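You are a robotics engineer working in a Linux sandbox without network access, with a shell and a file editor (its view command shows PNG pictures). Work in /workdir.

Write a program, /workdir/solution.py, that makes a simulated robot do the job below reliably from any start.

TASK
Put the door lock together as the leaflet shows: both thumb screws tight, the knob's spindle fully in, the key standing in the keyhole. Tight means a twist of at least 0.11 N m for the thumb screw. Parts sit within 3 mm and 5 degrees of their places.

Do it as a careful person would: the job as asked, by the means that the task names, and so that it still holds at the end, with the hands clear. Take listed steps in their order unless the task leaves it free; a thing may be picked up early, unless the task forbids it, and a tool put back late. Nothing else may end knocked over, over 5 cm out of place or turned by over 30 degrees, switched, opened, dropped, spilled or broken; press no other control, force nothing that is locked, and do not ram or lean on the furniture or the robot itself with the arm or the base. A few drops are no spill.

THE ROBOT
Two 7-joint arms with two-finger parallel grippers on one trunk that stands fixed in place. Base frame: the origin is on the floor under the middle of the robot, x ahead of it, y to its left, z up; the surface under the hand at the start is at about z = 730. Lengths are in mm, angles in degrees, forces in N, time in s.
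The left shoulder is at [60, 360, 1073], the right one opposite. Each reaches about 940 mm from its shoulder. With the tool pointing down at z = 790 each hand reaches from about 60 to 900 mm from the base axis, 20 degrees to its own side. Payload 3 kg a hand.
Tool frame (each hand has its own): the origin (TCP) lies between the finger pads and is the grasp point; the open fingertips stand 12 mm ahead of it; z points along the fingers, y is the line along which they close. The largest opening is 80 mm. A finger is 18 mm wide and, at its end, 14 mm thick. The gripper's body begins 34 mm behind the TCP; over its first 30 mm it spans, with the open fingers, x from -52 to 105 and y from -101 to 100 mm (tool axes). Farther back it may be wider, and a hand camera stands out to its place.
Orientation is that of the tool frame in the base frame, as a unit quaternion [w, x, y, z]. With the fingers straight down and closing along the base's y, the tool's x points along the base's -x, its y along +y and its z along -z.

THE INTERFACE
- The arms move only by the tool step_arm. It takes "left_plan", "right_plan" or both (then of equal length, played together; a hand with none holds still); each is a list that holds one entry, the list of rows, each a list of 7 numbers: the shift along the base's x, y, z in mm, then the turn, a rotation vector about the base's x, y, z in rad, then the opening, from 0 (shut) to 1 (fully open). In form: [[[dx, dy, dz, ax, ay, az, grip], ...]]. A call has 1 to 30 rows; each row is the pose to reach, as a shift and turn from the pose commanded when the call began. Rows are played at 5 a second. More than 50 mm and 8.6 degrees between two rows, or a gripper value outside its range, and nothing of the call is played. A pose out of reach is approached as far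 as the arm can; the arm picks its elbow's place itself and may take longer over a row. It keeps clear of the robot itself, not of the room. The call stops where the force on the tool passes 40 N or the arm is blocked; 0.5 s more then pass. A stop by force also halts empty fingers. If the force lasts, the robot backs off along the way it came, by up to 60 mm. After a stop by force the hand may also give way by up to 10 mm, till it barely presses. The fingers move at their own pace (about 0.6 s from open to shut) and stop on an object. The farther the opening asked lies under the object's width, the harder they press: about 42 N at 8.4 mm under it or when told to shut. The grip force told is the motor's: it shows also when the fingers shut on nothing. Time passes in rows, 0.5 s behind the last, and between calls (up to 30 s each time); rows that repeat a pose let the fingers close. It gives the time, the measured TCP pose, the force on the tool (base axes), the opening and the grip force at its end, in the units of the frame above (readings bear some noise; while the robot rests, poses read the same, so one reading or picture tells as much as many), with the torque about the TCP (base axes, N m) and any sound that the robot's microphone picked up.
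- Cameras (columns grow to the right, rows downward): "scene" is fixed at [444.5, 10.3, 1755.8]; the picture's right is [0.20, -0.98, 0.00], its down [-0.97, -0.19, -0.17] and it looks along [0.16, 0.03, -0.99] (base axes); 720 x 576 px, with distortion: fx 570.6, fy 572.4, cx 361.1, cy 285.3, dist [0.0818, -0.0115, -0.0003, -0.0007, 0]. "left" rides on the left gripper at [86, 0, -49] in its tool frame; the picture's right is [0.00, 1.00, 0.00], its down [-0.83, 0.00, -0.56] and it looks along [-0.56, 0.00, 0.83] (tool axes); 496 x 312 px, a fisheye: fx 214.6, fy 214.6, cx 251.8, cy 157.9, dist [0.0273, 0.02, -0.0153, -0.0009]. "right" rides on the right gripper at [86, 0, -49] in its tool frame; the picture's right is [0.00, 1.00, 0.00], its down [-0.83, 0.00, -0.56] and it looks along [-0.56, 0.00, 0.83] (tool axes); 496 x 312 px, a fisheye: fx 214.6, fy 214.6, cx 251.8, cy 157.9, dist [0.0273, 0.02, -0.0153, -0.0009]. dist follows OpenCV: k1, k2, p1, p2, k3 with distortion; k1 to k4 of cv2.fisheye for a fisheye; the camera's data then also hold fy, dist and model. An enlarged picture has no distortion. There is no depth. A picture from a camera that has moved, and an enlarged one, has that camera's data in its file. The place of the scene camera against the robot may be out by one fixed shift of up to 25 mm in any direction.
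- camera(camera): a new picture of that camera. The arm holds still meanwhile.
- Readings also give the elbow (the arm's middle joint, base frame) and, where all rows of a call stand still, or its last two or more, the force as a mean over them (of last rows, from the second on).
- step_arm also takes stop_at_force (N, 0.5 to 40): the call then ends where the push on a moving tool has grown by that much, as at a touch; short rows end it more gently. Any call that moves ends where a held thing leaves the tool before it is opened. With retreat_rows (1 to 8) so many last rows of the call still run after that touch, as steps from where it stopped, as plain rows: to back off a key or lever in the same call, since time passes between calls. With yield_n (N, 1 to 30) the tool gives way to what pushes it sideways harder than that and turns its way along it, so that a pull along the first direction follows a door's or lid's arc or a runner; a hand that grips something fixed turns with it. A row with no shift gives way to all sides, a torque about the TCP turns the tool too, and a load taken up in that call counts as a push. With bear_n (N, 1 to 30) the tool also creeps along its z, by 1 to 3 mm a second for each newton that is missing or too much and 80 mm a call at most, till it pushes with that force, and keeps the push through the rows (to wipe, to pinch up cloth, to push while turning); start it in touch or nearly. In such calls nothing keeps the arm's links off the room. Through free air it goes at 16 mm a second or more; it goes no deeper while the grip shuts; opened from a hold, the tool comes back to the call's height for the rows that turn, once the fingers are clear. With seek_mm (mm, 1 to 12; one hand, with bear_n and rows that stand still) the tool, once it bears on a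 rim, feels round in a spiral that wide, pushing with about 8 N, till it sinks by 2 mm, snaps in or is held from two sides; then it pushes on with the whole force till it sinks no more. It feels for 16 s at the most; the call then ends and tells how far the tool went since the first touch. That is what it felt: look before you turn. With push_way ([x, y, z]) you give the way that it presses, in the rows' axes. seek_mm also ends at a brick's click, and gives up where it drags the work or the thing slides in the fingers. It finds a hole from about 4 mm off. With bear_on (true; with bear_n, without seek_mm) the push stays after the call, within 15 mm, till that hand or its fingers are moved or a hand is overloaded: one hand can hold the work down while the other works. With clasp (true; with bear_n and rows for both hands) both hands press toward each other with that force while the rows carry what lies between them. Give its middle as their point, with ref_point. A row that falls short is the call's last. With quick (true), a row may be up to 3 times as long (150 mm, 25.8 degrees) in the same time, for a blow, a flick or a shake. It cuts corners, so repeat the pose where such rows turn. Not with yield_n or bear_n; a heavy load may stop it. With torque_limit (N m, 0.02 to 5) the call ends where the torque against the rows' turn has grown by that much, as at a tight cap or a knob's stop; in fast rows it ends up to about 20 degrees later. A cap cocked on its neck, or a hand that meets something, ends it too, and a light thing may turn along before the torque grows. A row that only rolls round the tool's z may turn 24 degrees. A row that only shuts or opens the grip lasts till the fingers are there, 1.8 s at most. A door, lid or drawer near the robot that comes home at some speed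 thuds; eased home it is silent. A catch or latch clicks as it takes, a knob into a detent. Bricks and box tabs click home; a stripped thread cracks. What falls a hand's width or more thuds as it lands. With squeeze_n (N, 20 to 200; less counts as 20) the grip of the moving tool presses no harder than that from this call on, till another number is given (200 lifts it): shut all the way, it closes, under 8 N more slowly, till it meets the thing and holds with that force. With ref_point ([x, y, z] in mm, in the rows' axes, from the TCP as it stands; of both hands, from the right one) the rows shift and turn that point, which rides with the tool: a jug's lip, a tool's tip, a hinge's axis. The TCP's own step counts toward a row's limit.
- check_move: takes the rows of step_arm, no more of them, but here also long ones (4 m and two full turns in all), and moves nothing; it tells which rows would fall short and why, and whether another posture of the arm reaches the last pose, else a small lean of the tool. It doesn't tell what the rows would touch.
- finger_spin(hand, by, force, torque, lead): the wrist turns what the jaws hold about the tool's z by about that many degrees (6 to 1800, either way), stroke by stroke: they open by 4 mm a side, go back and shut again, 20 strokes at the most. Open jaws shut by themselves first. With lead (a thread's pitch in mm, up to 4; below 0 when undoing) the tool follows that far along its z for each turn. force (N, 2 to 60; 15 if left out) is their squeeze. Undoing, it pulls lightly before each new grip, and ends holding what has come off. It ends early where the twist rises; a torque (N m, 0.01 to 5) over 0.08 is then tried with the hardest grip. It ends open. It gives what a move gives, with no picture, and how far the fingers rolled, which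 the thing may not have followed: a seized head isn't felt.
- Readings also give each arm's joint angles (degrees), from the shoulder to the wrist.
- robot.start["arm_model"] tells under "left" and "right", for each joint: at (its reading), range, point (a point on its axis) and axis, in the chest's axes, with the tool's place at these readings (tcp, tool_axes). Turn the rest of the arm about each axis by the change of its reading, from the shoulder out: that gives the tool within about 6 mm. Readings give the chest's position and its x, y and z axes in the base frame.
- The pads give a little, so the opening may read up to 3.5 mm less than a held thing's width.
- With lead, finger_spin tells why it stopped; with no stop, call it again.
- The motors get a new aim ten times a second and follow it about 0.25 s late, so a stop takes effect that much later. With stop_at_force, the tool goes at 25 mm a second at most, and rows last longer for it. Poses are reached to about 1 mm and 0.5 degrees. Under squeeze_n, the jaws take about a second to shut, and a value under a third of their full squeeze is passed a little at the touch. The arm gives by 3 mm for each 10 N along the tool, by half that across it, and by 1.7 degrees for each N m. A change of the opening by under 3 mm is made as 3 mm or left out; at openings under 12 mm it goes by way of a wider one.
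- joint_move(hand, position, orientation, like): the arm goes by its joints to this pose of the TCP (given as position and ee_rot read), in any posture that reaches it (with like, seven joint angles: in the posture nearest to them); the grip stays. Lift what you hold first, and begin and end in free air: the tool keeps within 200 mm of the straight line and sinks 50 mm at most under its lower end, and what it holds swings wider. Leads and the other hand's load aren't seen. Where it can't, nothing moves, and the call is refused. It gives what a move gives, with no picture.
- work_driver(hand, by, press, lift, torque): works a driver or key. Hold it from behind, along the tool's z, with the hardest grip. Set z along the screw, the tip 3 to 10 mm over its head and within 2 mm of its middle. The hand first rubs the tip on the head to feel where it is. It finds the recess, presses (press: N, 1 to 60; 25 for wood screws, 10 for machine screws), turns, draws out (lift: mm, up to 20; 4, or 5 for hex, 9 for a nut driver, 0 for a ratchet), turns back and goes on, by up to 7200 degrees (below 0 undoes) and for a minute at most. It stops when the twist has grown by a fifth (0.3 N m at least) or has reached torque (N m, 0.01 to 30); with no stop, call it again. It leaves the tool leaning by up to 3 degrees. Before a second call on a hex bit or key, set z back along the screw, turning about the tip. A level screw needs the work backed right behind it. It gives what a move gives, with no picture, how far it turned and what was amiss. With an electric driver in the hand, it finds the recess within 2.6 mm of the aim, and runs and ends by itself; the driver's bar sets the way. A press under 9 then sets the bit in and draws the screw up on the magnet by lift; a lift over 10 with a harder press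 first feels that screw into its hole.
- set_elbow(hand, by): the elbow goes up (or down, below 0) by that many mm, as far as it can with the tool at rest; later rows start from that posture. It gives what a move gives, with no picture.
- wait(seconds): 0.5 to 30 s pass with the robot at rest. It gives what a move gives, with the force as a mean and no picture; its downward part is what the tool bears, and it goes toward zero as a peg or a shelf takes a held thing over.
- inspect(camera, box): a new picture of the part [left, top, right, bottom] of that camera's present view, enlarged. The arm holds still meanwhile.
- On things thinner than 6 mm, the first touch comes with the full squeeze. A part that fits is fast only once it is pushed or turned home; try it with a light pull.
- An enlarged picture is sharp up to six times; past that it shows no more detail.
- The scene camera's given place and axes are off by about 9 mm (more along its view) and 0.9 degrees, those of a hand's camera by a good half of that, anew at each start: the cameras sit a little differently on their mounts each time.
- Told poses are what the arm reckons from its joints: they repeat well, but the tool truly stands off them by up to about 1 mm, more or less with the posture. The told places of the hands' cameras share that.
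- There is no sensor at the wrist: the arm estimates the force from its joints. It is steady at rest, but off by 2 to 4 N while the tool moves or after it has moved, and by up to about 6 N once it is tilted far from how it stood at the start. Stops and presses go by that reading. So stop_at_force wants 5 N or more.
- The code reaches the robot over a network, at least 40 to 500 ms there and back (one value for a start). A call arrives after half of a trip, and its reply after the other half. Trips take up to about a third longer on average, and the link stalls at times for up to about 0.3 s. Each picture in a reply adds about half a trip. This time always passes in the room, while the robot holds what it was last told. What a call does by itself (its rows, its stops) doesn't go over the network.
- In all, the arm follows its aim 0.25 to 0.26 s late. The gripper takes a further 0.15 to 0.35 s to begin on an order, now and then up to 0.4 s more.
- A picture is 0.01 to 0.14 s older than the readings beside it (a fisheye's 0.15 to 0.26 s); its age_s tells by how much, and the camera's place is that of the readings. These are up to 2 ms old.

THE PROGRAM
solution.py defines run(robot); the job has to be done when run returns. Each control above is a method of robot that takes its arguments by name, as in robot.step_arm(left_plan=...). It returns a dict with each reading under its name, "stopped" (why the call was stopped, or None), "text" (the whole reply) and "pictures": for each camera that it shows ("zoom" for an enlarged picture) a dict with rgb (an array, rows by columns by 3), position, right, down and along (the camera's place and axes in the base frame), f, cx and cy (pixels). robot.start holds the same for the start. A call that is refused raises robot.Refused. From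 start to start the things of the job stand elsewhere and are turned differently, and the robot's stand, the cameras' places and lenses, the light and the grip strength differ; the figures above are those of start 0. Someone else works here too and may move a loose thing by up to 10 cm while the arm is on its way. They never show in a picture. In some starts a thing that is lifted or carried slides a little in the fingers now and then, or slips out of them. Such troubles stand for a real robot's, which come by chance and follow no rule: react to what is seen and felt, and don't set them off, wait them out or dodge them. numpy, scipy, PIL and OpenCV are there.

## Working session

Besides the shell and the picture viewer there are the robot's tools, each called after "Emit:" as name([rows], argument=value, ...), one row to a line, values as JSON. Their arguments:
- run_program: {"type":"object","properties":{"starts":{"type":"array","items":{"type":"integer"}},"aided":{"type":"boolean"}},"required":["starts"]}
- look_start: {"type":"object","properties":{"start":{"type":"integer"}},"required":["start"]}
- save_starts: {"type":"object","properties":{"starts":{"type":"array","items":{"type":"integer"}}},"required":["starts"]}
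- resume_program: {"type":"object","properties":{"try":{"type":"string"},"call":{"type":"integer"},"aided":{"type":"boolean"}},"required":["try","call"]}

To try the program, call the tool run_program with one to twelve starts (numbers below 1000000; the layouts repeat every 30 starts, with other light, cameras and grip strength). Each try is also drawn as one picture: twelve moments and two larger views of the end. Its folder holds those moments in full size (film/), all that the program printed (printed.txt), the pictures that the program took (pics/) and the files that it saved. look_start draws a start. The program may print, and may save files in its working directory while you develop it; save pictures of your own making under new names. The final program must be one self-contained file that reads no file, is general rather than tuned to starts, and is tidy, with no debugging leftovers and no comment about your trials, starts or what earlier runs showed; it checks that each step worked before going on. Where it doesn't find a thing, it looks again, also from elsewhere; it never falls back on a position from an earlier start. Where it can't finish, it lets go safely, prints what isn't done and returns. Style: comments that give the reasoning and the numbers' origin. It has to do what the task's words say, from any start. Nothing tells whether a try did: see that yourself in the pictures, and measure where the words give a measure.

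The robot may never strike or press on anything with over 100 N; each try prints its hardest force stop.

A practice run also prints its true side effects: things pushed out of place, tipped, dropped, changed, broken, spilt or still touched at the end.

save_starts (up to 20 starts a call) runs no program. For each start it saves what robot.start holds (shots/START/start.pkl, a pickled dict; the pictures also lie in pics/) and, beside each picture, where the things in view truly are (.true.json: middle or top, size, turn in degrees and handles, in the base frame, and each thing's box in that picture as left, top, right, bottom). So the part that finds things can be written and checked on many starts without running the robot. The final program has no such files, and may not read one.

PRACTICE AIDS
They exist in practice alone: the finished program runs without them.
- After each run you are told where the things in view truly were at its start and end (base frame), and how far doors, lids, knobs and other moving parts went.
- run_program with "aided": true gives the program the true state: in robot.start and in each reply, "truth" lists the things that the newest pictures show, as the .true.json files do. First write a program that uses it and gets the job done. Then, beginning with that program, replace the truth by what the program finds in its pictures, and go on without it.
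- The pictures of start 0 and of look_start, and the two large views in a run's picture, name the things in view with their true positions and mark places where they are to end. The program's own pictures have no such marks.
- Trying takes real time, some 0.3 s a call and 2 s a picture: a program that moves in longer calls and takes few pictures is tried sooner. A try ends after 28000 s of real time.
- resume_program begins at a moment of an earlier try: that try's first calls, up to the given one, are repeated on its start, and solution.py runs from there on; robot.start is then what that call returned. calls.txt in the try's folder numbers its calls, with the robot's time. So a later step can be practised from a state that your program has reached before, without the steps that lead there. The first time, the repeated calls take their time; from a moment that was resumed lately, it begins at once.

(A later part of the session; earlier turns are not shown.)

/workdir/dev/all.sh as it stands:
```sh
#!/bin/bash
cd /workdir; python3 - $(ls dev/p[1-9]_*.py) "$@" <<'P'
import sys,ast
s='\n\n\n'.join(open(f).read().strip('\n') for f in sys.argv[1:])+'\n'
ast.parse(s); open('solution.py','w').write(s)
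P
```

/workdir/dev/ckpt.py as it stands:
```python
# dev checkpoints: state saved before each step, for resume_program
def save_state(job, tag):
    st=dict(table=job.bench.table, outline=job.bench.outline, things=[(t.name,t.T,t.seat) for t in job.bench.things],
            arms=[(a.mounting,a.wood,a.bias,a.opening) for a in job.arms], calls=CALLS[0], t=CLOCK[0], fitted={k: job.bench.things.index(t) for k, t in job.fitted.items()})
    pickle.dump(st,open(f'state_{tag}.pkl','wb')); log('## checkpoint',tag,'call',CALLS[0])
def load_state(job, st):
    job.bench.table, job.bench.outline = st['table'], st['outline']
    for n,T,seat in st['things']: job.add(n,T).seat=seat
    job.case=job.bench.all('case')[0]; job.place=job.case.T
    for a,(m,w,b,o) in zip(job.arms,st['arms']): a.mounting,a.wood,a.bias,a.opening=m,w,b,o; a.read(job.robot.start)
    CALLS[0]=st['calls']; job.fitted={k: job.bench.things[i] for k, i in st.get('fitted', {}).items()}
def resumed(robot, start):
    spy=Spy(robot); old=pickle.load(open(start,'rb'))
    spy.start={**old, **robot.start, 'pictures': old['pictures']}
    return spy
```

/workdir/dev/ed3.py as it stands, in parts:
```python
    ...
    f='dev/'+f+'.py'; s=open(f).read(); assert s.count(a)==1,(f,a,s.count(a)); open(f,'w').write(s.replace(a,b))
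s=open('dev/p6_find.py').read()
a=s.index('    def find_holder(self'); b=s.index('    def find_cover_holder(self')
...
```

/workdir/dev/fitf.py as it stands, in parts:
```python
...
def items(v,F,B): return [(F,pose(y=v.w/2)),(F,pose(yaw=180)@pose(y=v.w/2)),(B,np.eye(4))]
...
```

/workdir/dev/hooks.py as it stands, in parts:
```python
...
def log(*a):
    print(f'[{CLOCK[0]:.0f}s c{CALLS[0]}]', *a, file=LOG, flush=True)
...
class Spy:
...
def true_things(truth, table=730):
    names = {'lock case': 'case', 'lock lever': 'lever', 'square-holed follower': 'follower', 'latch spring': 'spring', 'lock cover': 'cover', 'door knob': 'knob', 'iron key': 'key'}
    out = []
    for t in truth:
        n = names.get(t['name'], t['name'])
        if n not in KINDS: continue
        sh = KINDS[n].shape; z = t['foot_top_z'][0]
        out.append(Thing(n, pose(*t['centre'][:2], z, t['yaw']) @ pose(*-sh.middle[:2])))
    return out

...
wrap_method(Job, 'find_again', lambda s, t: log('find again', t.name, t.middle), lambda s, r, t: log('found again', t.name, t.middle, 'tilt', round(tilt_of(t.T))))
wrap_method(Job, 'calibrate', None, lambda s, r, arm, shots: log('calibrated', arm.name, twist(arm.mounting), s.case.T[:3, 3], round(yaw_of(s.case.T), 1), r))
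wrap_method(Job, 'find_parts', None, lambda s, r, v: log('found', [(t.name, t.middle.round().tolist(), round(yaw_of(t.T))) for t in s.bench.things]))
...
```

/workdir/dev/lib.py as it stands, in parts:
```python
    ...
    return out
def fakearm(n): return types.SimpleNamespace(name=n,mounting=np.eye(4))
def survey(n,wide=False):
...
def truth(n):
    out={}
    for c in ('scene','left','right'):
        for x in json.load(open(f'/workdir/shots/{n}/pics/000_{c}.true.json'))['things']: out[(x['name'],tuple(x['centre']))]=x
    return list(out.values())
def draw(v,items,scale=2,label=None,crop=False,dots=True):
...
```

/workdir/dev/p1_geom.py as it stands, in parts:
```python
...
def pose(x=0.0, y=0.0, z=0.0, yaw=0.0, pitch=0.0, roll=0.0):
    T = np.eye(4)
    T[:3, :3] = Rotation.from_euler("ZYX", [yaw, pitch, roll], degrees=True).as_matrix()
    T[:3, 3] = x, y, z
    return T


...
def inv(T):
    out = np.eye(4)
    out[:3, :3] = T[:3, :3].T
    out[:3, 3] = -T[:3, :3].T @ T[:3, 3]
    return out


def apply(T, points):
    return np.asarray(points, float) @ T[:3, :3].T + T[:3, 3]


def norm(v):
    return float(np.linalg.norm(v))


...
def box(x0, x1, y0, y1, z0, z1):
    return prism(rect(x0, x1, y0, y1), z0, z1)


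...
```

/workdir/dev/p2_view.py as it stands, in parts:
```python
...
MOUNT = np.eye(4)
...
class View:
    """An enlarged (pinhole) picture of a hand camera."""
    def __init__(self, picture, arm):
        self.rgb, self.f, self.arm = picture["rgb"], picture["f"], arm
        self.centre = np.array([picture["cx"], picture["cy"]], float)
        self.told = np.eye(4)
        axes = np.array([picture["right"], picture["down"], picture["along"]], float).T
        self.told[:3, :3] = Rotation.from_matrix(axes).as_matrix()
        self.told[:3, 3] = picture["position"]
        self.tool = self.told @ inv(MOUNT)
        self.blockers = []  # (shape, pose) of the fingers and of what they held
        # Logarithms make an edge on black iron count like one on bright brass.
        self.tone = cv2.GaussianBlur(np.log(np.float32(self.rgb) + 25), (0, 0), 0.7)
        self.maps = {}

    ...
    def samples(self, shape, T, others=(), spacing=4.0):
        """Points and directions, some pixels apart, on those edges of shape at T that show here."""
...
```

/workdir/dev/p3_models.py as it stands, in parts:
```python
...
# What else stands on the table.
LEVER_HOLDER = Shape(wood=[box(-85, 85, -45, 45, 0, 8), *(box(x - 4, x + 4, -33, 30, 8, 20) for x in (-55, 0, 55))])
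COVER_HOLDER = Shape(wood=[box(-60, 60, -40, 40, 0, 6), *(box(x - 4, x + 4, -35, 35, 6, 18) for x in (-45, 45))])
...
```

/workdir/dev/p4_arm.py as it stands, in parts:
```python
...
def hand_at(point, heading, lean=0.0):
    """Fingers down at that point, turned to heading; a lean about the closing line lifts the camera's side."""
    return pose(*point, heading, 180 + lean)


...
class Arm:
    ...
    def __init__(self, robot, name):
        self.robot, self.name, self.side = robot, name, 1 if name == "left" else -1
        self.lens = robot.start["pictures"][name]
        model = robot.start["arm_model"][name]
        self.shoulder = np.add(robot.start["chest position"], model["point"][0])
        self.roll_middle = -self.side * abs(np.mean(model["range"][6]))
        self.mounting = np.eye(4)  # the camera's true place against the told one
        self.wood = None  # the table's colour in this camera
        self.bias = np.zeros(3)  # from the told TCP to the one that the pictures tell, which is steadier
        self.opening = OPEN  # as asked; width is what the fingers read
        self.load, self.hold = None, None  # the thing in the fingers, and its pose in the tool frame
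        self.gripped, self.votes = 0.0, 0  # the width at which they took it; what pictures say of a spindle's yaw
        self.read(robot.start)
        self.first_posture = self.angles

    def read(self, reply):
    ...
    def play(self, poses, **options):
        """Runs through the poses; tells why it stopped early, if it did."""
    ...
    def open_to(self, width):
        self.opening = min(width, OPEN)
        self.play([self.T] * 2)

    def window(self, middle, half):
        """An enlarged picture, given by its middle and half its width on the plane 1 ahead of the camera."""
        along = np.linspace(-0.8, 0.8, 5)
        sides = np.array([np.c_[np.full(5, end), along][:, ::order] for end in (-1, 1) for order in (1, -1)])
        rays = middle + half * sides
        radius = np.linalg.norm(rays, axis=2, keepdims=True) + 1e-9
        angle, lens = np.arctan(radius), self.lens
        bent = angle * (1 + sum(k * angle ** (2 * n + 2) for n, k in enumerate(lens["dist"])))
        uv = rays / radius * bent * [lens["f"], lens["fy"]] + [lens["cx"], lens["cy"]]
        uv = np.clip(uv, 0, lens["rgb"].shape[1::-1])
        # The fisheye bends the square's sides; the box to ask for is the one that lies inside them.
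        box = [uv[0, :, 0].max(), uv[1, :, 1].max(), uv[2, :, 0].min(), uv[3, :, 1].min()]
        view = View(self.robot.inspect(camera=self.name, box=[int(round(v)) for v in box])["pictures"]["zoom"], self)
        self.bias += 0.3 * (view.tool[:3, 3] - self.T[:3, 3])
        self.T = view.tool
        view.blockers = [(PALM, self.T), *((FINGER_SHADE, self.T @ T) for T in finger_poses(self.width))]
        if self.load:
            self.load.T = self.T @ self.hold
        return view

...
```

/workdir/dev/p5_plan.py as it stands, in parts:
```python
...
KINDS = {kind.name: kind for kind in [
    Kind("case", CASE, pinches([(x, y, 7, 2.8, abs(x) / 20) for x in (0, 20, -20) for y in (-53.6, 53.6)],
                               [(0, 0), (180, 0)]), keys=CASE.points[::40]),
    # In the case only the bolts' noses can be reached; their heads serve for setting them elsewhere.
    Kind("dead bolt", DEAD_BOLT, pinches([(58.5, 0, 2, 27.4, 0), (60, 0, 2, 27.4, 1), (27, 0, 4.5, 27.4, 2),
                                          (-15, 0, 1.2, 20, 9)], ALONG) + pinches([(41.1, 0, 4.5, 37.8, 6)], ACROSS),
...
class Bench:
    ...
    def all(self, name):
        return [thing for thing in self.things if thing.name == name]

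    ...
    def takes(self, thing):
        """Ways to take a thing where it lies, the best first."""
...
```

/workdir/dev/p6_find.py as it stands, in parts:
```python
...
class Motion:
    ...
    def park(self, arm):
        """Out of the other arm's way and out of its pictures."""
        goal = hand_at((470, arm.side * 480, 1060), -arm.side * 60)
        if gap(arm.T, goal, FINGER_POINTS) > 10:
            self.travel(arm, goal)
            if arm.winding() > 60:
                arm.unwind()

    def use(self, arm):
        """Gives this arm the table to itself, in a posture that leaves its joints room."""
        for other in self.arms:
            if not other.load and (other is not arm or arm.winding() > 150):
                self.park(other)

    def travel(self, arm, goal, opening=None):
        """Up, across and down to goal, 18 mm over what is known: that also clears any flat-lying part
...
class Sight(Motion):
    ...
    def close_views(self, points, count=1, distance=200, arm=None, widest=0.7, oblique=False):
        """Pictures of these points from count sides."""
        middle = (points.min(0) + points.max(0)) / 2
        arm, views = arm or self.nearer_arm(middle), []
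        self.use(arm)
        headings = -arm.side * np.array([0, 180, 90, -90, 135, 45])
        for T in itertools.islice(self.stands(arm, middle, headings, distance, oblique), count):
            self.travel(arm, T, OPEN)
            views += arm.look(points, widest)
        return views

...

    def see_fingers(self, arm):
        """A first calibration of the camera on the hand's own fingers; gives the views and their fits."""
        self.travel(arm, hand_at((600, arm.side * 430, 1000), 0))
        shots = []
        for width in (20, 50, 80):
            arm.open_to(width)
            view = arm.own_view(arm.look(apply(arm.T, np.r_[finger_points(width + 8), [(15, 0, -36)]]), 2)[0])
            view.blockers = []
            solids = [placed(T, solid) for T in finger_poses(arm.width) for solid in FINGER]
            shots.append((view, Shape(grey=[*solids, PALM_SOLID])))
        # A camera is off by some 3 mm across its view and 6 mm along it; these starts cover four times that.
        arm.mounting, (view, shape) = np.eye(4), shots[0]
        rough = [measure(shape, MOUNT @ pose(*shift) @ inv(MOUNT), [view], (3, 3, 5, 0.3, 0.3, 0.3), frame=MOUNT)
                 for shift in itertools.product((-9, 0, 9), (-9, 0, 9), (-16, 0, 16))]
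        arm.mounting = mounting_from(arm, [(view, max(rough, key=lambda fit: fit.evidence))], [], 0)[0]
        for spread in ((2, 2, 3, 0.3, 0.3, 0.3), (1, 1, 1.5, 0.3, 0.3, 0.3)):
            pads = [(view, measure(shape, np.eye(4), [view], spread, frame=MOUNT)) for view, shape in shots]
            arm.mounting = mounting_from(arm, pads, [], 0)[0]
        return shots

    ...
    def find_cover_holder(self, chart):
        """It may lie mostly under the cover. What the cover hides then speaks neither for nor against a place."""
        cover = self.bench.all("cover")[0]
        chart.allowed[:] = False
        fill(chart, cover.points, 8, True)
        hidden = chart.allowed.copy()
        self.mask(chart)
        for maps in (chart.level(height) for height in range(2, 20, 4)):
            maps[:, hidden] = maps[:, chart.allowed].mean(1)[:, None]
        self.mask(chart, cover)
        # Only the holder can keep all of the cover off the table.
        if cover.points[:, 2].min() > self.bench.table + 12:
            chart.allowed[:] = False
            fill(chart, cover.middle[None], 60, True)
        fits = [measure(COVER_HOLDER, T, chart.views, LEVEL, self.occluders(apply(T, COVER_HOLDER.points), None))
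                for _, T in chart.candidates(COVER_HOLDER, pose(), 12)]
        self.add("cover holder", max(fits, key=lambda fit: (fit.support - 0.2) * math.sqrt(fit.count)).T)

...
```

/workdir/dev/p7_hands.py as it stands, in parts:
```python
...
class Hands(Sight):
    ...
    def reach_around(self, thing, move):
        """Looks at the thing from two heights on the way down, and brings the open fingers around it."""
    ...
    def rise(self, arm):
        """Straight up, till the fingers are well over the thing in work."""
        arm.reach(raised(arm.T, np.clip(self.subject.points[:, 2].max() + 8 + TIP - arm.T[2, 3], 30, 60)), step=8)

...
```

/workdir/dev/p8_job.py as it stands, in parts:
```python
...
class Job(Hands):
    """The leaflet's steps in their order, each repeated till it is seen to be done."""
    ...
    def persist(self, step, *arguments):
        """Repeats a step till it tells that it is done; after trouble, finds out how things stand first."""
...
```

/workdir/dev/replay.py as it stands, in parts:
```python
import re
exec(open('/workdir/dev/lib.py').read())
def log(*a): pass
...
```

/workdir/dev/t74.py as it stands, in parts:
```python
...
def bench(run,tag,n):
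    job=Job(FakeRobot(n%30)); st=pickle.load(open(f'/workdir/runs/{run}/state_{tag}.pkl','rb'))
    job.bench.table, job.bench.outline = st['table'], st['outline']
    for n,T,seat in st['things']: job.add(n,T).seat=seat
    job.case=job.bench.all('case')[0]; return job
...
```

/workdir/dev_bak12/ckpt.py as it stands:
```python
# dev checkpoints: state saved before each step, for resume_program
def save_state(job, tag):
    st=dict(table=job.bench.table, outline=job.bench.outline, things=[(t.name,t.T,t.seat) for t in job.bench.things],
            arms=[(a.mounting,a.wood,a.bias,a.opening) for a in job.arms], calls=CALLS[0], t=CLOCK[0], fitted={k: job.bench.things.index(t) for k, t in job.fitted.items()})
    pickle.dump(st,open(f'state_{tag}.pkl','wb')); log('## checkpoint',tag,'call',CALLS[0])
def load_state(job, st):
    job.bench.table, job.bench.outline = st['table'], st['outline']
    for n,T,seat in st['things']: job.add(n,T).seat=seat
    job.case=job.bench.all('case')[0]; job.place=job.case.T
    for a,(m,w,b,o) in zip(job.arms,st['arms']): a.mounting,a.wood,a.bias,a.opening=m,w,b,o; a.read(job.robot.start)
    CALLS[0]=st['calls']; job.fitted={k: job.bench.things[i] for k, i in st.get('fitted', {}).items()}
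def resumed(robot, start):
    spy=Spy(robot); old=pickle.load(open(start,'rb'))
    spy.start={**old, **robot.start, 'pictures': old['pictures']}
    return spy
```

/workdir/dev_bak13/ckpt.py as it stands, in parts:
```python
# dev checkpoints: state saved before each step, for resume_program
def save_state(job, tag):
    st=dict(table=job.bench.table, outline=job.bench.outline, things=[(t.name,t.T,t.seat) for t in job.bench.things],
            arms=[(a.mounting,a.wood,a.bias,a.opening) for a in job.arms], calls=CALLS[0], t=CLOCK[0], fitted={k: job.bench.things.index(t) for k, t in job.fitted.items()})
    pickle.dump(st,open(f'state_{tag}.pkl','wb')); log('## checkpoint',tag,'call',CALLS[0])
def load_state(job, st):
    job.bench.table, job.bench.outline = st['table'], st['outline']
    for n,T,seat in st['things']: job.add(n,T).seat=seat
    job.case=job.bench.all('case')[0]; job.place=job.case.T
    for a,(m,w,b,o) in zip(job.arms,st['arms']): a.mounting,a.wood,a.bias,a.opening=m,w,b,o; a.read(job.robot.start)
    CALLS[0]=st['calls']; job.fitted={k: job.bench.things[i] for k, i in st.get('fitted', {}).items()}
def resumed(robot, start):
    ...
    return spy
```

View /workdir/out/m.png

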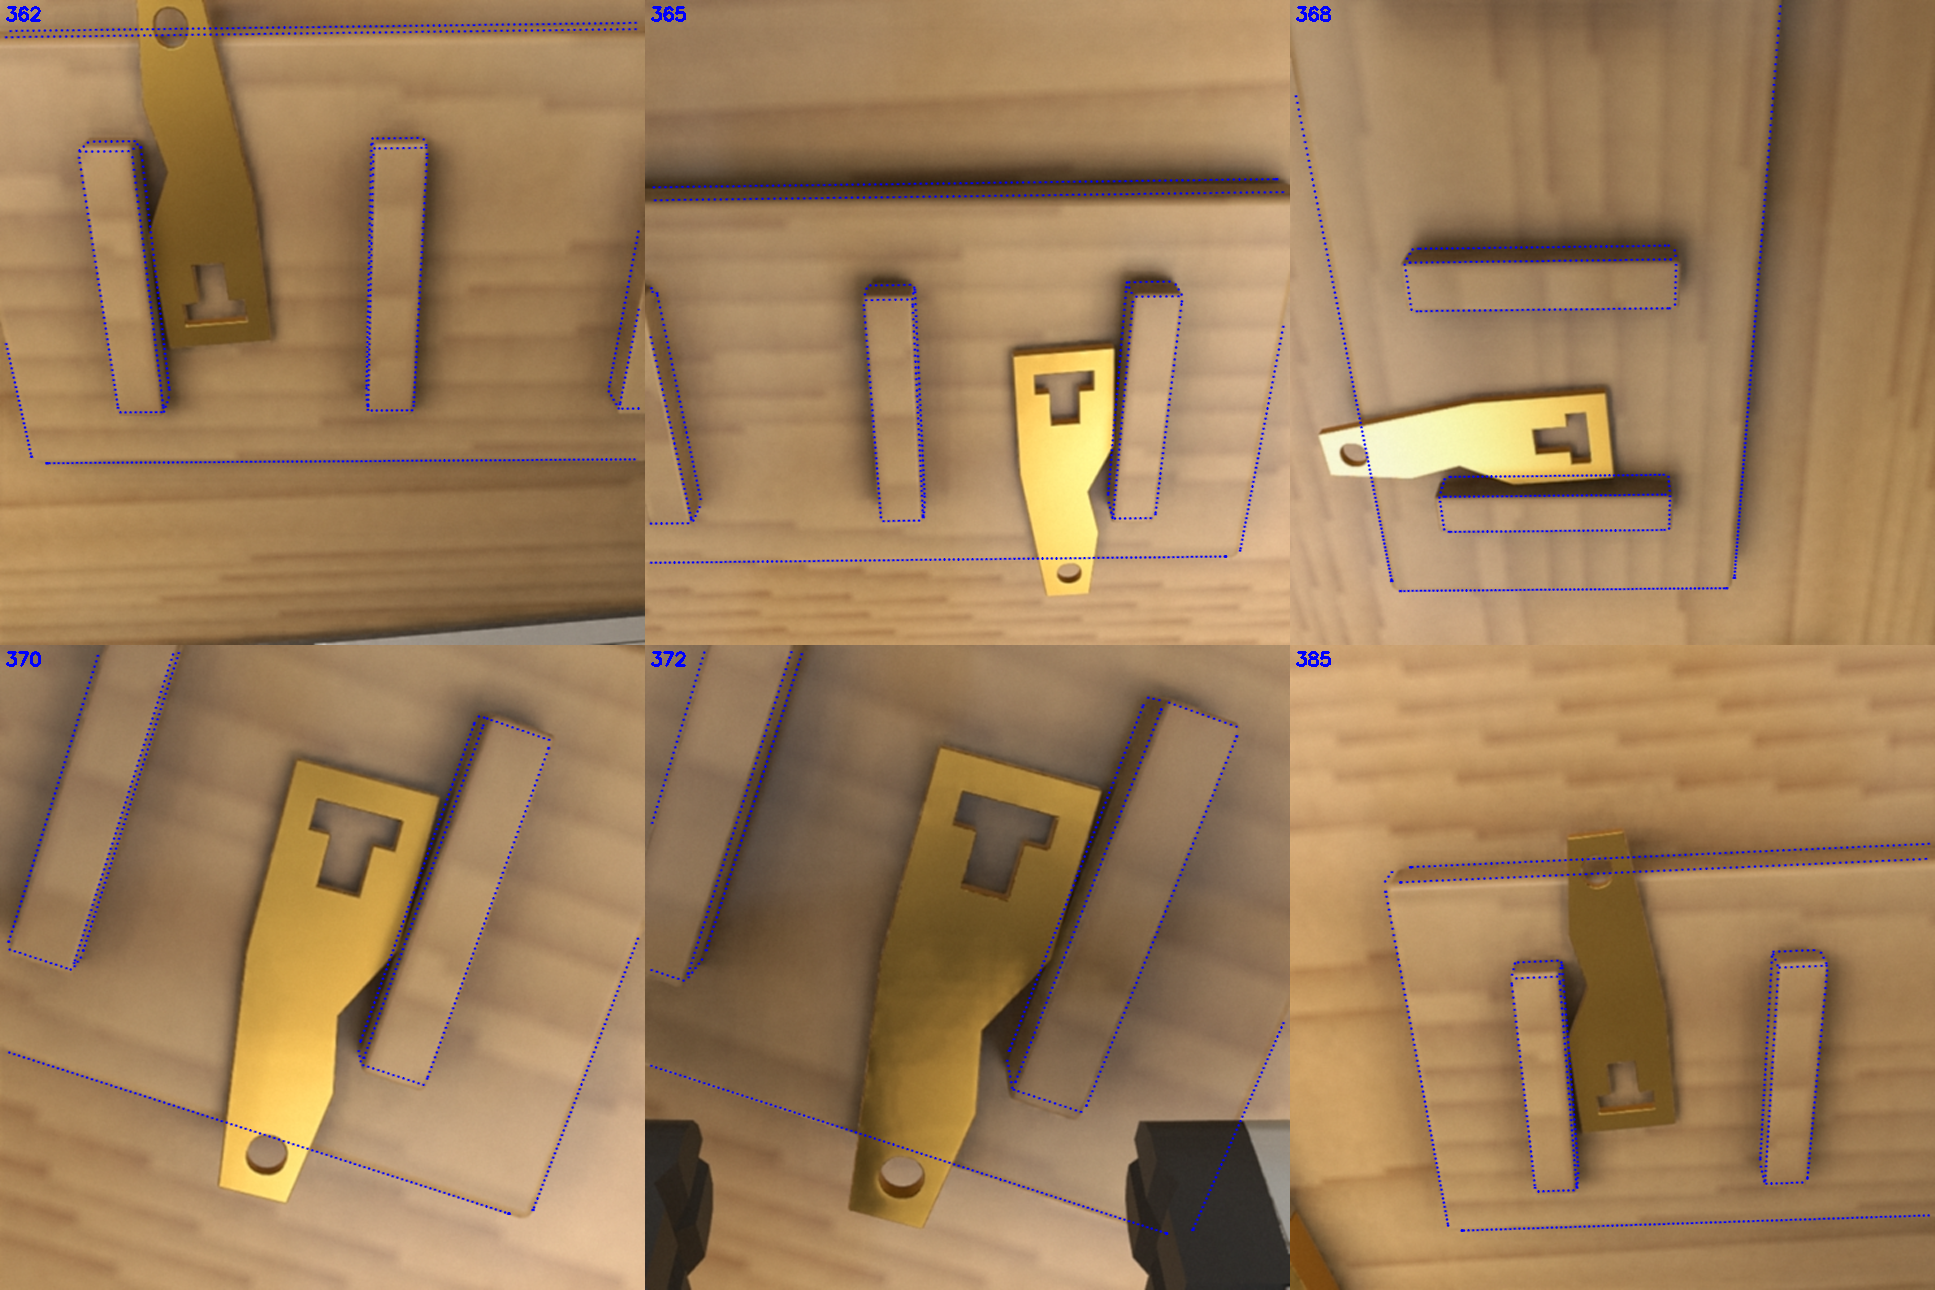

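```bash
cd /workdir && python3 - <<'P'
import re
def sub(f,a,b):
    s=open(f).read(); assert s.count(a)==1,(f,a,s.count(a)); open(f,'w').write(s.replace(a,b))
# 1. told mount
sub('dev/p2_view.py','''        self.told = np.eye(4)
        axes = np.array([picture["right"], picture["down"], picture["along"]], float).T
        self.told[:3, :3] = Rotation.from_matrix(axes).as_matrix()
        self.told[:3, 3] = picture["position"]
        self.tool = self.told @ inv(MOUNT)
''','''        stated = pose(*picture["position"])
        stated[:3, :3] = Rotation.from_matrix(np.c_[picture["right"], picture["down"], picture["along"]]).as_matrix()
        self.tool = stated @ inv(MOUNT) @ pose(*arm.shift)
        self.told = self.tool @ MOUNT
''')
sub('dev/p4_arm.py','''        self.mounting = np.eye(4)  # the camera's true place against the told one
''','''        self.shift = np.zeros(3)  # the TCP, from where the camera's told place and MOUNT would put it
        self.mounting = np.eye(4)  # the camera's true place against MOUNT
''')
sub('dev/p4_arm.py','''    def window(self, middle, half):
''','''    def picture(self, box):
        return View(self.robot.inspect(camera=self.name, box=[int(round(v)) for v in box])["pictures"]["zoom"], self)

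    def window(self, middle, half):
''')
sub('dev/p4_arm.py','''        box = [uv[0, :, 0].max(), uv[1, :, 1].max(), uv[2, :, 0].min(), uv[3, :, 1].min()]
        view = View(self.robot.inspect(camera=self.name, box=[int(round(v)) for v in box])["pictures"]["zoom"], self)
''','''        view = self.picture([uv[0, :, 0].max(), uv[1, :, 1].max(), uv[2, :, 0].min(), uv[3, :, 1].min()])
''')
sub('dev/p6_find.py','''    def see_fingers(self, arm):
        """A first calibration of the camera on the hand's own fingers; gives the views and their fits."""
        self.travel(arm, hand_at((600, arm.side * 430, 1000), 0))
        shots = []
''','''    def find_tool(self, arm):
        """The tool's pose is taken from the camera's, which may be told some millimetres off the data sheet's mount.
        The two also differ by a millimetre in the room's axes; that part cancels out over four headings."""
        shifts = []
        for heading in (90, -90, -180, 0):
            self.travel(arm, hand_at((600, arm.side * 430, 1000), arm.side * heading))
            shifts.append(apply(inv(arm.picture([200, 100, 300, 200]).tool), arm.reply[arm.name + "_position"]))
        arm.shift = arm.shift + np.mean(shifts, 0)

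    def see_fingers(self, arm):
        """A first calibration of the camera on the hand's own fingers; gives their views and shapes."""
        shots = []
''')
sub('dev/p8_job.py','''            self.use(arm)
            shots[arm] = self.see_fingers(arm)
''','''            self.use(arm)
            self.find_tool(arm)
            shots[arm] = self.see_fingers(arm)
''')
sub('dev/p3_models.py','''box(-85, 85, -45, 45, 0, 8), *(box(x - 4, x + 4, -33, 30, 8, 20) for x in (-55, 0, 55))])''','''box(-85, 85, -45, 45, 0, 12), *(box(x - 5, x + 5, -27, 27, 12, 20) for x in (-55, 0, 55))])''')
sub('dev/lib.py','mounting=np.eye(4))','mounting=np.eye(4),shift=np.zeros(3))')
sub('dev/ckpt.py','(a.mounting,a.wood,a.bias,a.opening) for a in job.arms]','(a.mounting,a.wood,a.bias,a.opening,a.shift) for a in job.arms]')
sub('dev/ckpt.py',"for a,(m,w,b,o) in zip(job.arms,st['arms']): a.mounting,a.wood,a.bias,a.opening=m,w,b,o; a.read(job.robot.start)","for a,(m,w,b,o,*sh) in zip(job.arms,st['arms']): a.mounting,a.wood,a.bias,a.opening=m,w,b,o; a.shift=sh[0] if sh else a.shift; a.read(job.robot.start)")
sub('dev/hooks.py',"log('calibrated', arm.name,","log('calibrated', arm.name, 'shift', arm.shift, 'bias', arm.bias,")
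P
cd dev && python3 - <<'P'
from lib import *
for n in range(30):
    t={x['name']:x for x in truth(n)}
    c=t.get('lock cover'); h=t.get('cover holder')
    if c and h: print(n, np.round(c['centre']), c['tilt'], np.round(h['centre']), round(norm(np.subtract(c['centre'],h['centre'])[:2])), h.get('size'))
print([ (k,v.get('size')) for k,v in t.items()])
P
```

```text
0 [ 792. -136.  755.] 0 [ 775. -149.  739.] 21 [120.0, 80.0, 18.0]
1 [ 815. -306.  746.] 7 [ 811. -188.  739.] 118 [120.0, 80.0, 18.0]
2 [ 791. -194.  755.] 0 [ 814. -210.  739.] 28 [120.0, 80.0, 18.0]
3 [ 763. -267.  737.] 0 [ 791. -138.  739.] 132 [120.0, 80.0, 18.0]
4 [ 857. -361.  746.] 7 [ 844. -237.  739.] 125 [120.0, 80.0, 18.0]
5 [ 771. -363.  750.] 8 [ 766. -281.  739.] 82 [120.0, 80.0, 18.0]
6 [ 825. -192.  754.] 14 [ 778. -163.  739.] 55 [120.0, 80.0, 18.0]
7 [ 791. -242.  751.] 11 [ 794. -167.  739.] 75 [120.0, 80.0, 18.0]
8 [ 772. -311.  737.] 0 [ 770. -170.  739.] 141 [120.0, 80.0, 18.0]
9 [ 813. -200.  750.] 10 [ 813. -122.  739.] 78 [120.0, 80.0, 18.0]
11 [ 791. -265.  748.] 7 [ 764. -165.  739.] 104 [120.0, 80.0, 18.0]
12 [ 795. -350.  747.] 7 [ 745. -244.  739.] 117 [120.0, 80.0, 18.0]
13 [ 831. -208.  753.] 10 [ 830. -148.  739.] 60 [120.0, 80.0, 18.0]
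14 [ 769. -346.  755.] 0 [ 789. -312.  739.] 39 [120.0, 80.0, 18.0]
15 [ 787. -197.  755.] 0 [ 788. -156.  739.] 41 [120.0, 80.0, 18.0]
16 [ 747. -127.  755.] 0 [ 747. -127.  739.] 0 [120.0, 80.0, 18.0]
17 [ 794. -209.  755.] 8 [ 785. -161.  739.] 49 [120.0, 80.0, 18.0]
18 [ 798. -138.  755.] 0 [ 779. -169.  739.] 36 [120.0, 80.0, 18.0]
19 [841. 127. 746.] 6 [820. -70. 739.] 198 [120.0, 80.0, 18.0]
20 [ 810. -116.  750.] 10 [ 771. -188.  739.] 82 [120.0, 80.0, 18.0]
21 [ 796. -292.  748.] 11 [ 771. -213.  739.] 83 [120.0, 80.0, 18.0]
22 [ 779. -333.  755.] 0 [ 767. -291.  739.] 44 [120.0, 80.0, 18.0]
23 [ 782. -153.  751.] 9 [747. -88. 739.] 74 [120.0, 80.0, 18.0]
25 [ 749. -155.  750.] 9 [754. -72. 739.] 83 [120.0, 80.0, 18.0]
26 [633.  31. 737.] 0 [ 770. -170.  739.] 243 [120.0, 80.0, 18.0]
27 [869. -65. 745.] 8 [ 829. -199.  739.] 140 [120.0, 80.0, 18.0]
28 [779. -81. 755.] 0 [ 750. -123.  739.] 51 [120.0, 80.0, 18.0]
29 [ 785. -227.  752.] 10 [ 766. -163.  739.] 67 [120.0, 80.0, 18.0]
[('lock case', [152.0, 110.0, 24.0]), ('dead bolt', [118.0, 32.0, 15.0]), ('latch bolt', [144.0, 26.0, 15.0]), ('square-holed follower', [19.0, 28.0, 17.0]), ('latch spring', [62.0, 24.0, 14.0]), ('lock lever', [67.0, 22.0, 3.0]), ('lock cover', [152.0, 110.0, 14.0]), ('door knob', [46.0, 46.0, 74.0]), ('iron key', [9.0, 27.0, 76.0]), ('thumb screw', [16.0, 16.0, 20.0]), ('screw holder', [200.0, 60.0, 36.0]), ('lever holder', [170.0, 90.0, 20.0]), ('cover holder', [120.0, 80.0, 18.0])]
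```

```bash
cd /workdir && cat > dev/e71.py <<'P'
def run(robot):
    job=Job(Spy(robot)); out={}
    job.persist(job.get_bearings)
    for name in ('cover holder','screw holder','lever holder'):
        h=job.bench.all(name)[0]
        V=job.close_views(h.points,4,210,widest=0.46,oblique=True)
        out[name]=(h.T,[(v.rgb,v.f,v.centre,v.camera) for v in V])
    pickle.dump(out,open('holders.pkl','wb'))
    t=job.bench.all('follower')[0]; m=job.bench.takes(t)[0]; arm=m.arm
    job.reach_around(t,m)
    def st(tag): log(tag,arm.reply['t'],arm.width,arm.reply[arm.name+'_gripper_force'],arm.reply[arm.name+'_contact_force'])
    st('open')
    for opts in ([{}],[{'squeeze_n':20},{'squeeze_n':200}],[{'squeeze_n':200}]):
        arm.opening=0
        for o in opts: arm.play([arm.T]*2,**o); st(o)
        arm.open_to(m.opening); st('open')
    job.rise(arm)
    for arm in job.arms: job.park(arm)
P
dev/all.sh dev/hooks.py dev/ckpt.py dev/e71.py
```

```text
(no output)
```

Emit:
run_program(starts=[26,208,27,3])

```text
start 26: the program ran to its end; ended at 289 s after 144 calls; force stops 0; side effects: none; picture: runs/046_start26/film.png
truly, at the start (base frame, mm): lock case middle [799.0, 59.0, 742.0], turned -7.0 degrees; dead bolt middle [640.0, 243.0, 737.0], turned -26.0 degrees; latch bolt middle [715.0, 423.0, 737.0], turned -158.0 degrees; square-holed follower middle [536.0, 181.0, 739.0], turned 101.0 degrees; latch spring middle [599.0, -357.0, 737.0], turned 51.0 degrees; lock lever middle [815.0, 297.0, 751.0], turned -7.0 degrees; lock lever middle [808.0, 242.0, 751.0], turned -7.0 degrees; lock lever middle [801.0, 188.0, 751.0], turned -7.0 degrees; lock cover middle [633.0, 31.0, 737.0], turned 102.0 degrees; door knob middle [709.0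, -378.0, 767.0], turned -153.0 degrees; iron key middle [618.0, -206.0, 774.0], turned -86.0 degrees; thumb screw middle [611.0, -117.0, 767.0], turned -86.0 degrees; thumb screw middle [614.0, -161.0, 767.0], turned -86.0 degrees; screw holder middle [617.0, -191.0, 748.0], turned -86.0 degrees; cover holder middle [770.0, -170.0, 739.0], turned -90.0 degrees; lever holder middle [811.0, 242.0, 740.0], turned -97.0 degrees
truly, at the end (base frame, mm): lock case middle [799.0, 59.0, 742.0], turned -7.0 degrees; dead bolt middle [640.0, 243.0, 737.0], turned -26.0 degrees; latch bolt middle [715.0, 423.0, 737.0], turned -158.0 degrees; square-holed follower middle [536.0, 181.0, 739.0], turned 101.0 degrees; latch spring middle [599.0, -357.0, 737.0], turned 51.0 degrees; lock lever middle [815.0, 297.0, 751.0], turned -7.0 degrees; lock lever middle [808.0, 242.0, 751.0], turned -7.0 degrees; lock lever middle [801.0, 188.0, 751.0], turned -7.0 degrees; lock cover middle [633.0, 31.0, 737.0], turned 102.0 degrees; door knob middle [709.0, -378.0, 767.0], turned -153.0 degrees; iron key middle [618.0, -206.0, 774.0], turned -86.0 degrees; thumb screw middle [611.0, -117.0, 767.0], turned -86.0 degrees; thumb screw middle [614.0, -161.0, 767.0], turned -86.0 degrees; screw holder middle [617.0, -191.0, 748.0], turned -86.0 degrees

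start 208: the program ran to its end; ended at 305 s after 140 calls; force stops 0; side effects: none; picture: runs/046_start208/film.png
truly, at the start (base frame, mm): lock case middle [711.0, 159.0, 742.0], turned -90.0 degrees; dead bolt middle [568.0, 234.0, 737.0], turned 75.0 degrees; latch bolt middle [682.0, 403.0, 737.0], turned -100.0 degrees; square-holed follower middle [872.0, 120.0, 739.0], turned 19.0 degrees; latch spring middle [543.0, -19.0, 737.0], turned -108.0 degrees; lock lever middle [774.0, 443.0, 751.0], turned 10.0 degrees; lock lever middle [784.0, 389.0, 751.0], turned 10.0 degrees; lock lever middle [794.0, 335.0, 751.0], turned 10.0 degrees; lock cover middle [779.0, -81.0, 755.0], turned -66.0 degrees; door knob middle [563.0, -182.0, 767.0], turned -95.0 degrees; iron key middle [647.0, -122.0, 774.0], turned -87.0 degrees; thumb screw middle [642.0, -32.0, 767.0], turned -87.0 degrees; thumb screw middle [645.0, -77.0, 767.0], turned -87.0 degrees; screw holder middle [646.0, -107.0, 748.0], turned -87.0 degrees; cover holder middle [750.0, -123.0, 739.0], turned -85.0 degrees; lever holder middle [788.0, 390.0, 740.0], turned -80.0 degrees
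truly, at the end (base frame, mm): lock case middle [711.0, 159.0, 742.0], turned -90.0 degrees; dead bolt middle [568.0, 234.0, 737.0], turned 75.0 degrees; latch bolt middle [682.0, 403.0, 737.0], turned -100.0 degrees; square-holed follower middle [872.0, 120.0, 739.0], turned 20.0 degrees; latch spring middle [543.0, -19.0, 737.0], turned -108.0 degrees; lock lever middle [774.0, 443.0, 751.0], turned 10.0 degrees; lock lever middle [784.0, 389.0, 751.0], turned 10.0 degrees; lock lever middle [794.0, 335.0, 751.0], turned 10.0 degrees; lock cover middle [779.0, -81.0, 755.0], turned -66.0 degrees; door knob middle [563.0, -182.0, 767.0], turned -95.0 degrees; iron key middle [647.0, -122.0, 774.0], turned -87.0 degrees; thumb screw middle [642.0, -32.0, 767.0], turned -87.0 degrees; thumb screw middle [645.0, -77.0, 767.0], turned -87.0 degrees

start 27: the program ran to its end; ended at 320 s after 138 calls; force stops 0; side effects: none; picture: runs/046_start27/film.png
truly, at the start (base frame, mm): lock case middle [645.0, 38.0, 742.0], turned 94.0 degrees; dead bolt middle [799.0, -6.0, 737.0], turned -87.0 degrees; latch bolt middle [678.0, 241.0, 737.0], turned -68.0 degrees; square-holed follower middle [590.0, 231.0, 739.0], turned 104.0 degrees; latch spring middle [890.0, 52.0, 737.0], turned -62.0 degrees; lock lever middle [801.0, 330.0, 751.0], turned -3.0 degrees; lock lever middle [799.0, 275.0, 751.0], turned -3.0 degrees; lock lever middle [796.0, 220.0, 751.0], turned -3.0 degrees; lock cover middle [869.0, -65.0, 745.0], turned 94.0 degrees; door knob middle [731.0, -433.0, 767.0], turned 137.0 degrees; iron key middle [701.0, -219.0, 774.0], turned -75.0 degrees; thumb screw middle [678.0, -132.0, 767.0], turned -75.0 degrees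; thumb screw middle [690.0, -176.0, 767.0], turned -75.0 degrees; screw holder middle [697.0, -205.0, 748.0], turned -75.0 degrees; cover holder middle [829.0, -199.0, 739.0], turned -91.0 degrees
truly, at the end (base frame, mm): lock case middle [645.0, 38.0, 742.0], turned 94.0 degrees; dead bolt middle [799.0, -6.0, 737.0], turned -87.0 degrees; latch bolt middle [678.0, 241.0, 737.0], turned -68.0 degrees; square-holed follower middle [589.0, 233.0, 739.0], turned 96.0 degrees; latch spring middle [890.0, 52.0, 737.0], turned -62.0 degrees; lock lever middle [801.0, 330.0, 751.0], turned -3.0 degrees; lock lever middle [799.0, 275.0, 751.0], turned -3.0 degrees; lock lever middle [796.0, 220.0, 751.0], turned -3.0 degrees; lock cover middle [869.0, -65.0, 745.0], turned 94.0 degrees; door knob middle [731.0, -433.0, 767.0], turned 137.0 degrees; iron key middle [701.0, -219.0, 774.0], turned -75.0 degrees; thumb screw middle [678.0, -132.0, 767.0], turned -75.0 degrees; thumb screw middle [690.0, -176.0, 767.0], turned -75.0 degrees

start 3: the program ran to its end; ended at 263 s after 138 calls; force stops 0; side effects: none; picture: runs/046_start3/film.png
truly, at the start (base frame, mm): lock case middle [728.0, 76.0, 742.0], turned -2.0 degrees; dead bolt middle [644.0, 469.0, 737.0], turned -39.0 degrees; latch bolt middle [603.0, 21.0, 737.0], turned 84.0 degrees; square-holed follower middle [648.0, 335.0, 739.0], turned 119.0 degrees; latch spring middle [568.0, 269.0, 737.0], turned 79.0 degrees; lock lever middle [781.0, 307.0, 751.0], turned -13.0 degrees; lock lever middle [769.0, 253.0, 751.0], turned -13.0 degrees; lock lever middle [757.0, 200.0, 751.0], turned -13.0 degrees; lock cover middle [763.0, -267.0, 737.0], turned -4.0 degrees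; door knob middle [685.0, -395.0, 767.0], turned 60.0 degrees; iron key middle [626.0, -227.0, 774.0], turned -82.0 degrees; thumb screw middle [614.0, -138.0, 767.0], turned -82.0 degrees; thumb screw middle [620.0, -182.0, 767.0], turned -82.0 degrees; screw holder middle [624.0, -212.0, 748.0], turned -82.0 degrees; cover holder middle [791.0, -138.0, 739.0], turned -107.0 degrees; lever holder middle [772.0, 253.0, 740.0], turned -103.0 degrees
truly, at the end (base frame, mm): lock case middle [728.0, 76.0, 742.0], turned -2.0 degrees; dead bolt middle [644.0, 469.0, 737.0], turned -39.0 degrees; latch bolt middle [603.0, 21.0, 737.0], turned 84.0 degrees; square-holed follower middle [647.0, 336.0, 739.0], turned 119.0 degrees; latch spring middle [568.0, 269.0, 737.0], turned 79.0 degrees; lock lever middle [781.0, 307.0, 751.0], turned -13.0 degrees; lock lever middle [769.0, 253.0, 751.0], turned -13.0 degrees; lock lever middle [757.0, 200.0, 751.0], turned -13.0 degrees; lock cover middle [763.0, -267.0, 737.0], turned -4.0 degrees; door knob middle [685.0, -395.0, 767.0], turned 60.0 degrees; iron key middle [626.0, -227.0, 774.0], turned -82.0 degrees; thumb screw middle [614.0, -138.0, 767.0], turned -82.0 degrees; thumb screw middle [620.0, -182.0, 767.0], turned -82.0 degrees; screw holder middle [624.0, -212.0, 748.0], turned -82.0 degrees
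```

```bash
cd /workdir; for n in 26 208 27 3; do echo "== $n"; grep -v '  fit' runs/046_start$n/log.txt | cut -c1-700; done; cd dev; cat > t78.py <<'P'
from lib import *
def load(n):
    D=pickle.load(open(f'/workdir/runs/046_start{n}/holders.pkl','rb')); out={}
    for name,(T,VV) in D.items():
        V=[]
        for rgb,f,c,cam in VV:
            V.append(View(dict(rgb=rgb,f=f,cx=c[0],cy=c[1],position=cam[:3,3],right=cam[:3,0],down=cam[:3,1],along=cam[:3,2]),fakearm('x')))
        out[name]=T,V
    return out
if __name__=='__main__':
    D=load(26); ims=[]
    for name in ('cover holder','screw holder'):
        T,V=D[name]; print(name,len(V))
        V=sorted(V,key=lambda v:-len(v.samples(KINDS[name].shape,T)[0]))[:3]
        ims.append(np.hstack([draw(v,[(KINDS[name].shape,T)],1.3) for v in V]))
    cv2.imwrite('../out/m.png',np.vstack(ims))
P
OMP_NUM_THREADS=1 python3 t78.py
```

```text
== 26
[114s c63] calibrated right shift [ 0.01  0.05 -0.64] bias [-0.59 -0.35 -0.  ] [ 5.49  0.62 -9.89  0.07 -0.28 -0.19] [798.33  58.35 729.66] -6.8 True
[136s c71] calibrated left shift [ 0.06 -0.    0.22] bias [-0.48 -1.02  0.15] [ 0.28 -0.33  6.38 -0.06  0.25  0.21] [798.18  57.58 730.08] -6.8 True
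[150s c72] unwind left 68
[152s c73] unwound 3
[183s c91] found [('leaflet', [1037.0, 25.0, 862.0], 9), ('case', [798.0, 58.0, 742.0], -7), ('cover', [632.0, 30.0, 736.0], 102), ('screw holder', [616.0, -192.0, 748.0], -86), ('thumb screw', [610.0, -118.0, 767.0], -86), ('thumb screw', [614.0, -163.0, 767.0], -86), ('key', [617.0, -207.0, 773.0], -86), ('lever holder', [811.0, 241.0, 740.0], -97), ('lever', [814.0, 296.0, 751.0], -7), ('lever', [807.0, 241.0, 751.0], -7), ('lever', [800.0, 187.0, 751.0], -7), ('knob', [709.0, -378.0, 766.0], 0), ('dead bolt', [639.0, 242.0, 737.0], -26), ('latch bolt', [715.0, 421.0, 737.0], -158), ('follower', [536.0, 180.0, 739.0], 100), ('spring', [598.0, -357.0, 737.0], 51), ('cover holder', [770.0, 
[273s c135] open 272.7 26.8 0.0 [-1.0, 1.7, 0.7]
[274s c136] {} 274.3 17.4 24.2 [-1.0, 1.8, 0.8]
[276s c137] open 275.9 27.3 0.1 [-1.0, 1.7, 0.7]
[278s c138] {'squeeze_n': 20} 277.7 17.4 20.4 [-1.0, 1.8, 0.7]
[279s c139] {'squeeze_n': 200} 278.9 17.4 20.0 [-1.0, 1.7, 0.7]
[280s c140] open 280.4 27.3 0.1 [-1.0, 1.7, 0.7]
[282s c141] {'squeeze_n': 200} 282.0 17.4 23.4 [-1.0, 1.8, 0.8]
[283s c142] open 283.4 27.3 0.2 [-1.0, 1.7, 0.8]
== 208
[120s c63] calibrated right shift [ 2.71  0.1  -4.29] bias [-0.15  0.12  0.02] [ -2.67  -3.38 -12.28   0.02   0.04  -0.1 ] [711.82 159.05 729.64] -90.0 True
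[142s c71] calibrated left shift [-0.14 -0.1   0.16] bias [-0.56  0.89  0.  ] [-4.65  1.   -1.07 -0.48  0.17  0.11] [711.46 158.84 730.08] -90.0 True
[185s c84] found [('leaflet', [1042.0, 237.0, 862.0], -2), ('case', [711.0, 159.0, 742.0], -90), ('cover', [780.0, -81.0, 756.0], -66), ('screw holder', [647.0, -107.0, 748.0], -86), ('thumb screw', [642.0, -33.0, 767.0], -86), ('thumb screw', [645.0, -77.0, 767.0], -86), ('key', [648.0, -122.0, 774.0], -86), ('lever holder', [788.0, 390.0, 740.0], -80), ('lever', [775.0, 443.0, 751.0], 10), ('lever', [785.0, 389.0, 751.0], 10), ('lever', [794.0, 335.0, 751.0], 10), ('knob', [563.0, -181.0, 766.0], 0), ('dead bolt', [568.0, 234.0, 737.0], 76), ('latch bolt', [682.0, 404.0, 737.0], -100), ('follower', [873.0, 120.0, 738.0], 19), ('spring', [543.0, -18.0, 737.0], -108), ('cover holder', [751.0
[282s c130] open 281.6 26.6 0.1 [0.8, 1.4, 0.3]
[283s c131] {} 283.2 16.9 42.1 [0.7, 1.4, 0.2]
[285s c132] open 284.9 26.8 0.0 [0.7, 1.3, 0.2]
[287s c133] {'squeeze_n': 20} 287.1 17.3 20.5 [0.6, 1.3, 0.3]
[289s c134] {'squeeze_n': 200} 288.9 16.9 41.5 [0.5, 1.1, 0.3]
[291s c135] open 290.6 26.8 0.0 [0.3, 0.9, 0.2]
[292s c136] {'squeeze_n': 200} 292.4 16.9 41.7 [0.6, 1.0, 0.1]
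[294s c137] open 294.3 26.8 0.0 [0.6, 1.3, 0.2]
[302s c139] unwind left 110
[304s c140] unwound 16
== 27
[131s c63] calibrated right shift [-0.1  -0.02 -0.29] bias [-0.29 -0.18 -0.01] [-1.37  1.21 -5.6  -0.72 -0.27 -0.04] [645.35  37.62 729.62] 93.9 True
[154s c71] calibrated left shift [-3.54 -0.17 -2.18] bias [ 0.07 -0.55  0.12] [-0.26  6.04 -4.04 -0.09  0.13  0.02] [645.87  38.38 729.08] 94.1 True
[194s c83] found [('leaflet', [1088.0, 110.0, 862.0], -7), ('case', [646.0, 38.0, 741.0], 94), ('cover', [869.0, -65.0, 746.0], 94), ('screw holder', [697.0, -206.0, 747.0], -75), ('thumb screw', [678.0, -133.0, 766.0], -75), ('thumb screw', [689.0, -177.0, 766.0], -75), ('key', [701.0, -220.0, 773.0], -75), ('lever holder', [802.0, 275.0, 739.0], -92), ('lever', [801.0, 330.0, 751.0], -2), ('lever', [798.0, 276.0, 751.0], -2), ('lever', [796.0, 221.0, 751.0], -2), ('knob', [731.0, -434.0, 766.0], 0), ('dead bolt', [799.0, -6.0, 737.0], -86), ('latch bolt', [678.0, 241.0, 736.0], -68), ('follower', [590.0, 231.0, 737.0], 105), ('spring', [891.0, 53.0, 736.0], -62), ('cover holder', [830.0, -
[200s c84] unwind left 70
[202s c85] unwound 3
[301s c129] open 301.1 26.6 0.1 [-0.3, -0.7, 2.5]
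[303s c130] {} 302.9 17.1 42.0 [-0.3, -0.6, 2.5]
[305s c131] open 304.6 26.9 0.2 [-0.3, -0.7, 2.5]
[307s c132] {'squeeze_n': 20} 306.8 17.3 20.8 [-0.5, -0.7, 2.5]
[308s c133] {'squeeze_n': 200} 308.1 17.1 41.9 [-0.4, -0.6, 2.5]
[310s c134] open 309.9 26.9 0.0 [-0.4, -0.7, 2.4]
[312s c135] {'squeeze_n': 200} 311.7 16.9 42.5 [-0.4, -0.8, 2.7]
[313s c136] open 313.4 26.9 0.0 [-0.5, -0.7, 2.3]
== 3
[105s c63] calibrated right shift [ 0.14  0.08 -0.31] bias [ 0.21 -0.24  0.07] [ 5.57 -0.57 -4.76 -0.28 -0.16 -0.52] [729.17  75.61 730.11] -2.4 True
[125s c71] calibrated left shift [-0.    0.04  0.26] bias [ 0.75 -0.25  0.03] [ 2.34  1.13 -2.27 -0.35 -0.21 -0.24] [729.03  76.26 729.89] -2.2 True
[160s c83] found [('leaflet', [1040.0, 42.0, 862.0], -19), ('case', [729.0, 76.0, 742.0], -2), ('cover', [764.0, -267.0, 736.0], -4), ('screw holder', [626.0, -212.0, 748.0], -82), ('thumb screw', [616.0, -137.0, 767.0], -82), ('thumb screw', [622.0, -182.0, 767.0], -82), ('key', [628.0, -227.0, 774.0], -82), ('lever holder', [773.0, 253.0, 740.0], -103), ('lever', [782.0, 307.0, 751.0], -13), ('lever', [770.0, 253.0, 751.0], -13), ('lever', [758.0, 200.0, 751.0], -13), ('knob', [685.0, -397.0, 767.0], 0), ('dead bolt', [645.0, 468.0, 737.0], -39), ('latch bolt', [604.0, 21.0, 738.0], 84), ('follower', [649.0, 335.0, 739.0], 117), ('spring', [568.0, 269.0, 737.0], 79), ('cover holder', [793.
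[245s c128] open 245.3 27.0 0.1 [-1.0, 1.0, -1.4]
[247s c129] {} 246.7 17.1 28.5 [-1.0, 1.3, -1.4]
[248s c130] open 248.1 27.3 0.0 [-1.0, 1.3, -1.3]
[250s c131] {'squeeze_n': 20} 250.2 17.4 17.4 [-0.9, 1.0, -1.2]
[251s c132] {'squeeze_n': 200} 251.3 17.1 29.1 [-0.9, 1.1, -1.5]
[252s c133] open 252.5 27.0 0.2 [-0.9, 1.3, -1.5]
[254s c134] {'squeeze_n': 200} 253.9 17.1 29.0 [-1.0, 1.1, -1.3]
[255s c135] open 255.1 27.3 0.0 [-0.9, 1.1, -1.2]
[260s c137] unwind left 87
[262s c138] unwound 6
cover holder 4
screw holder 8
```

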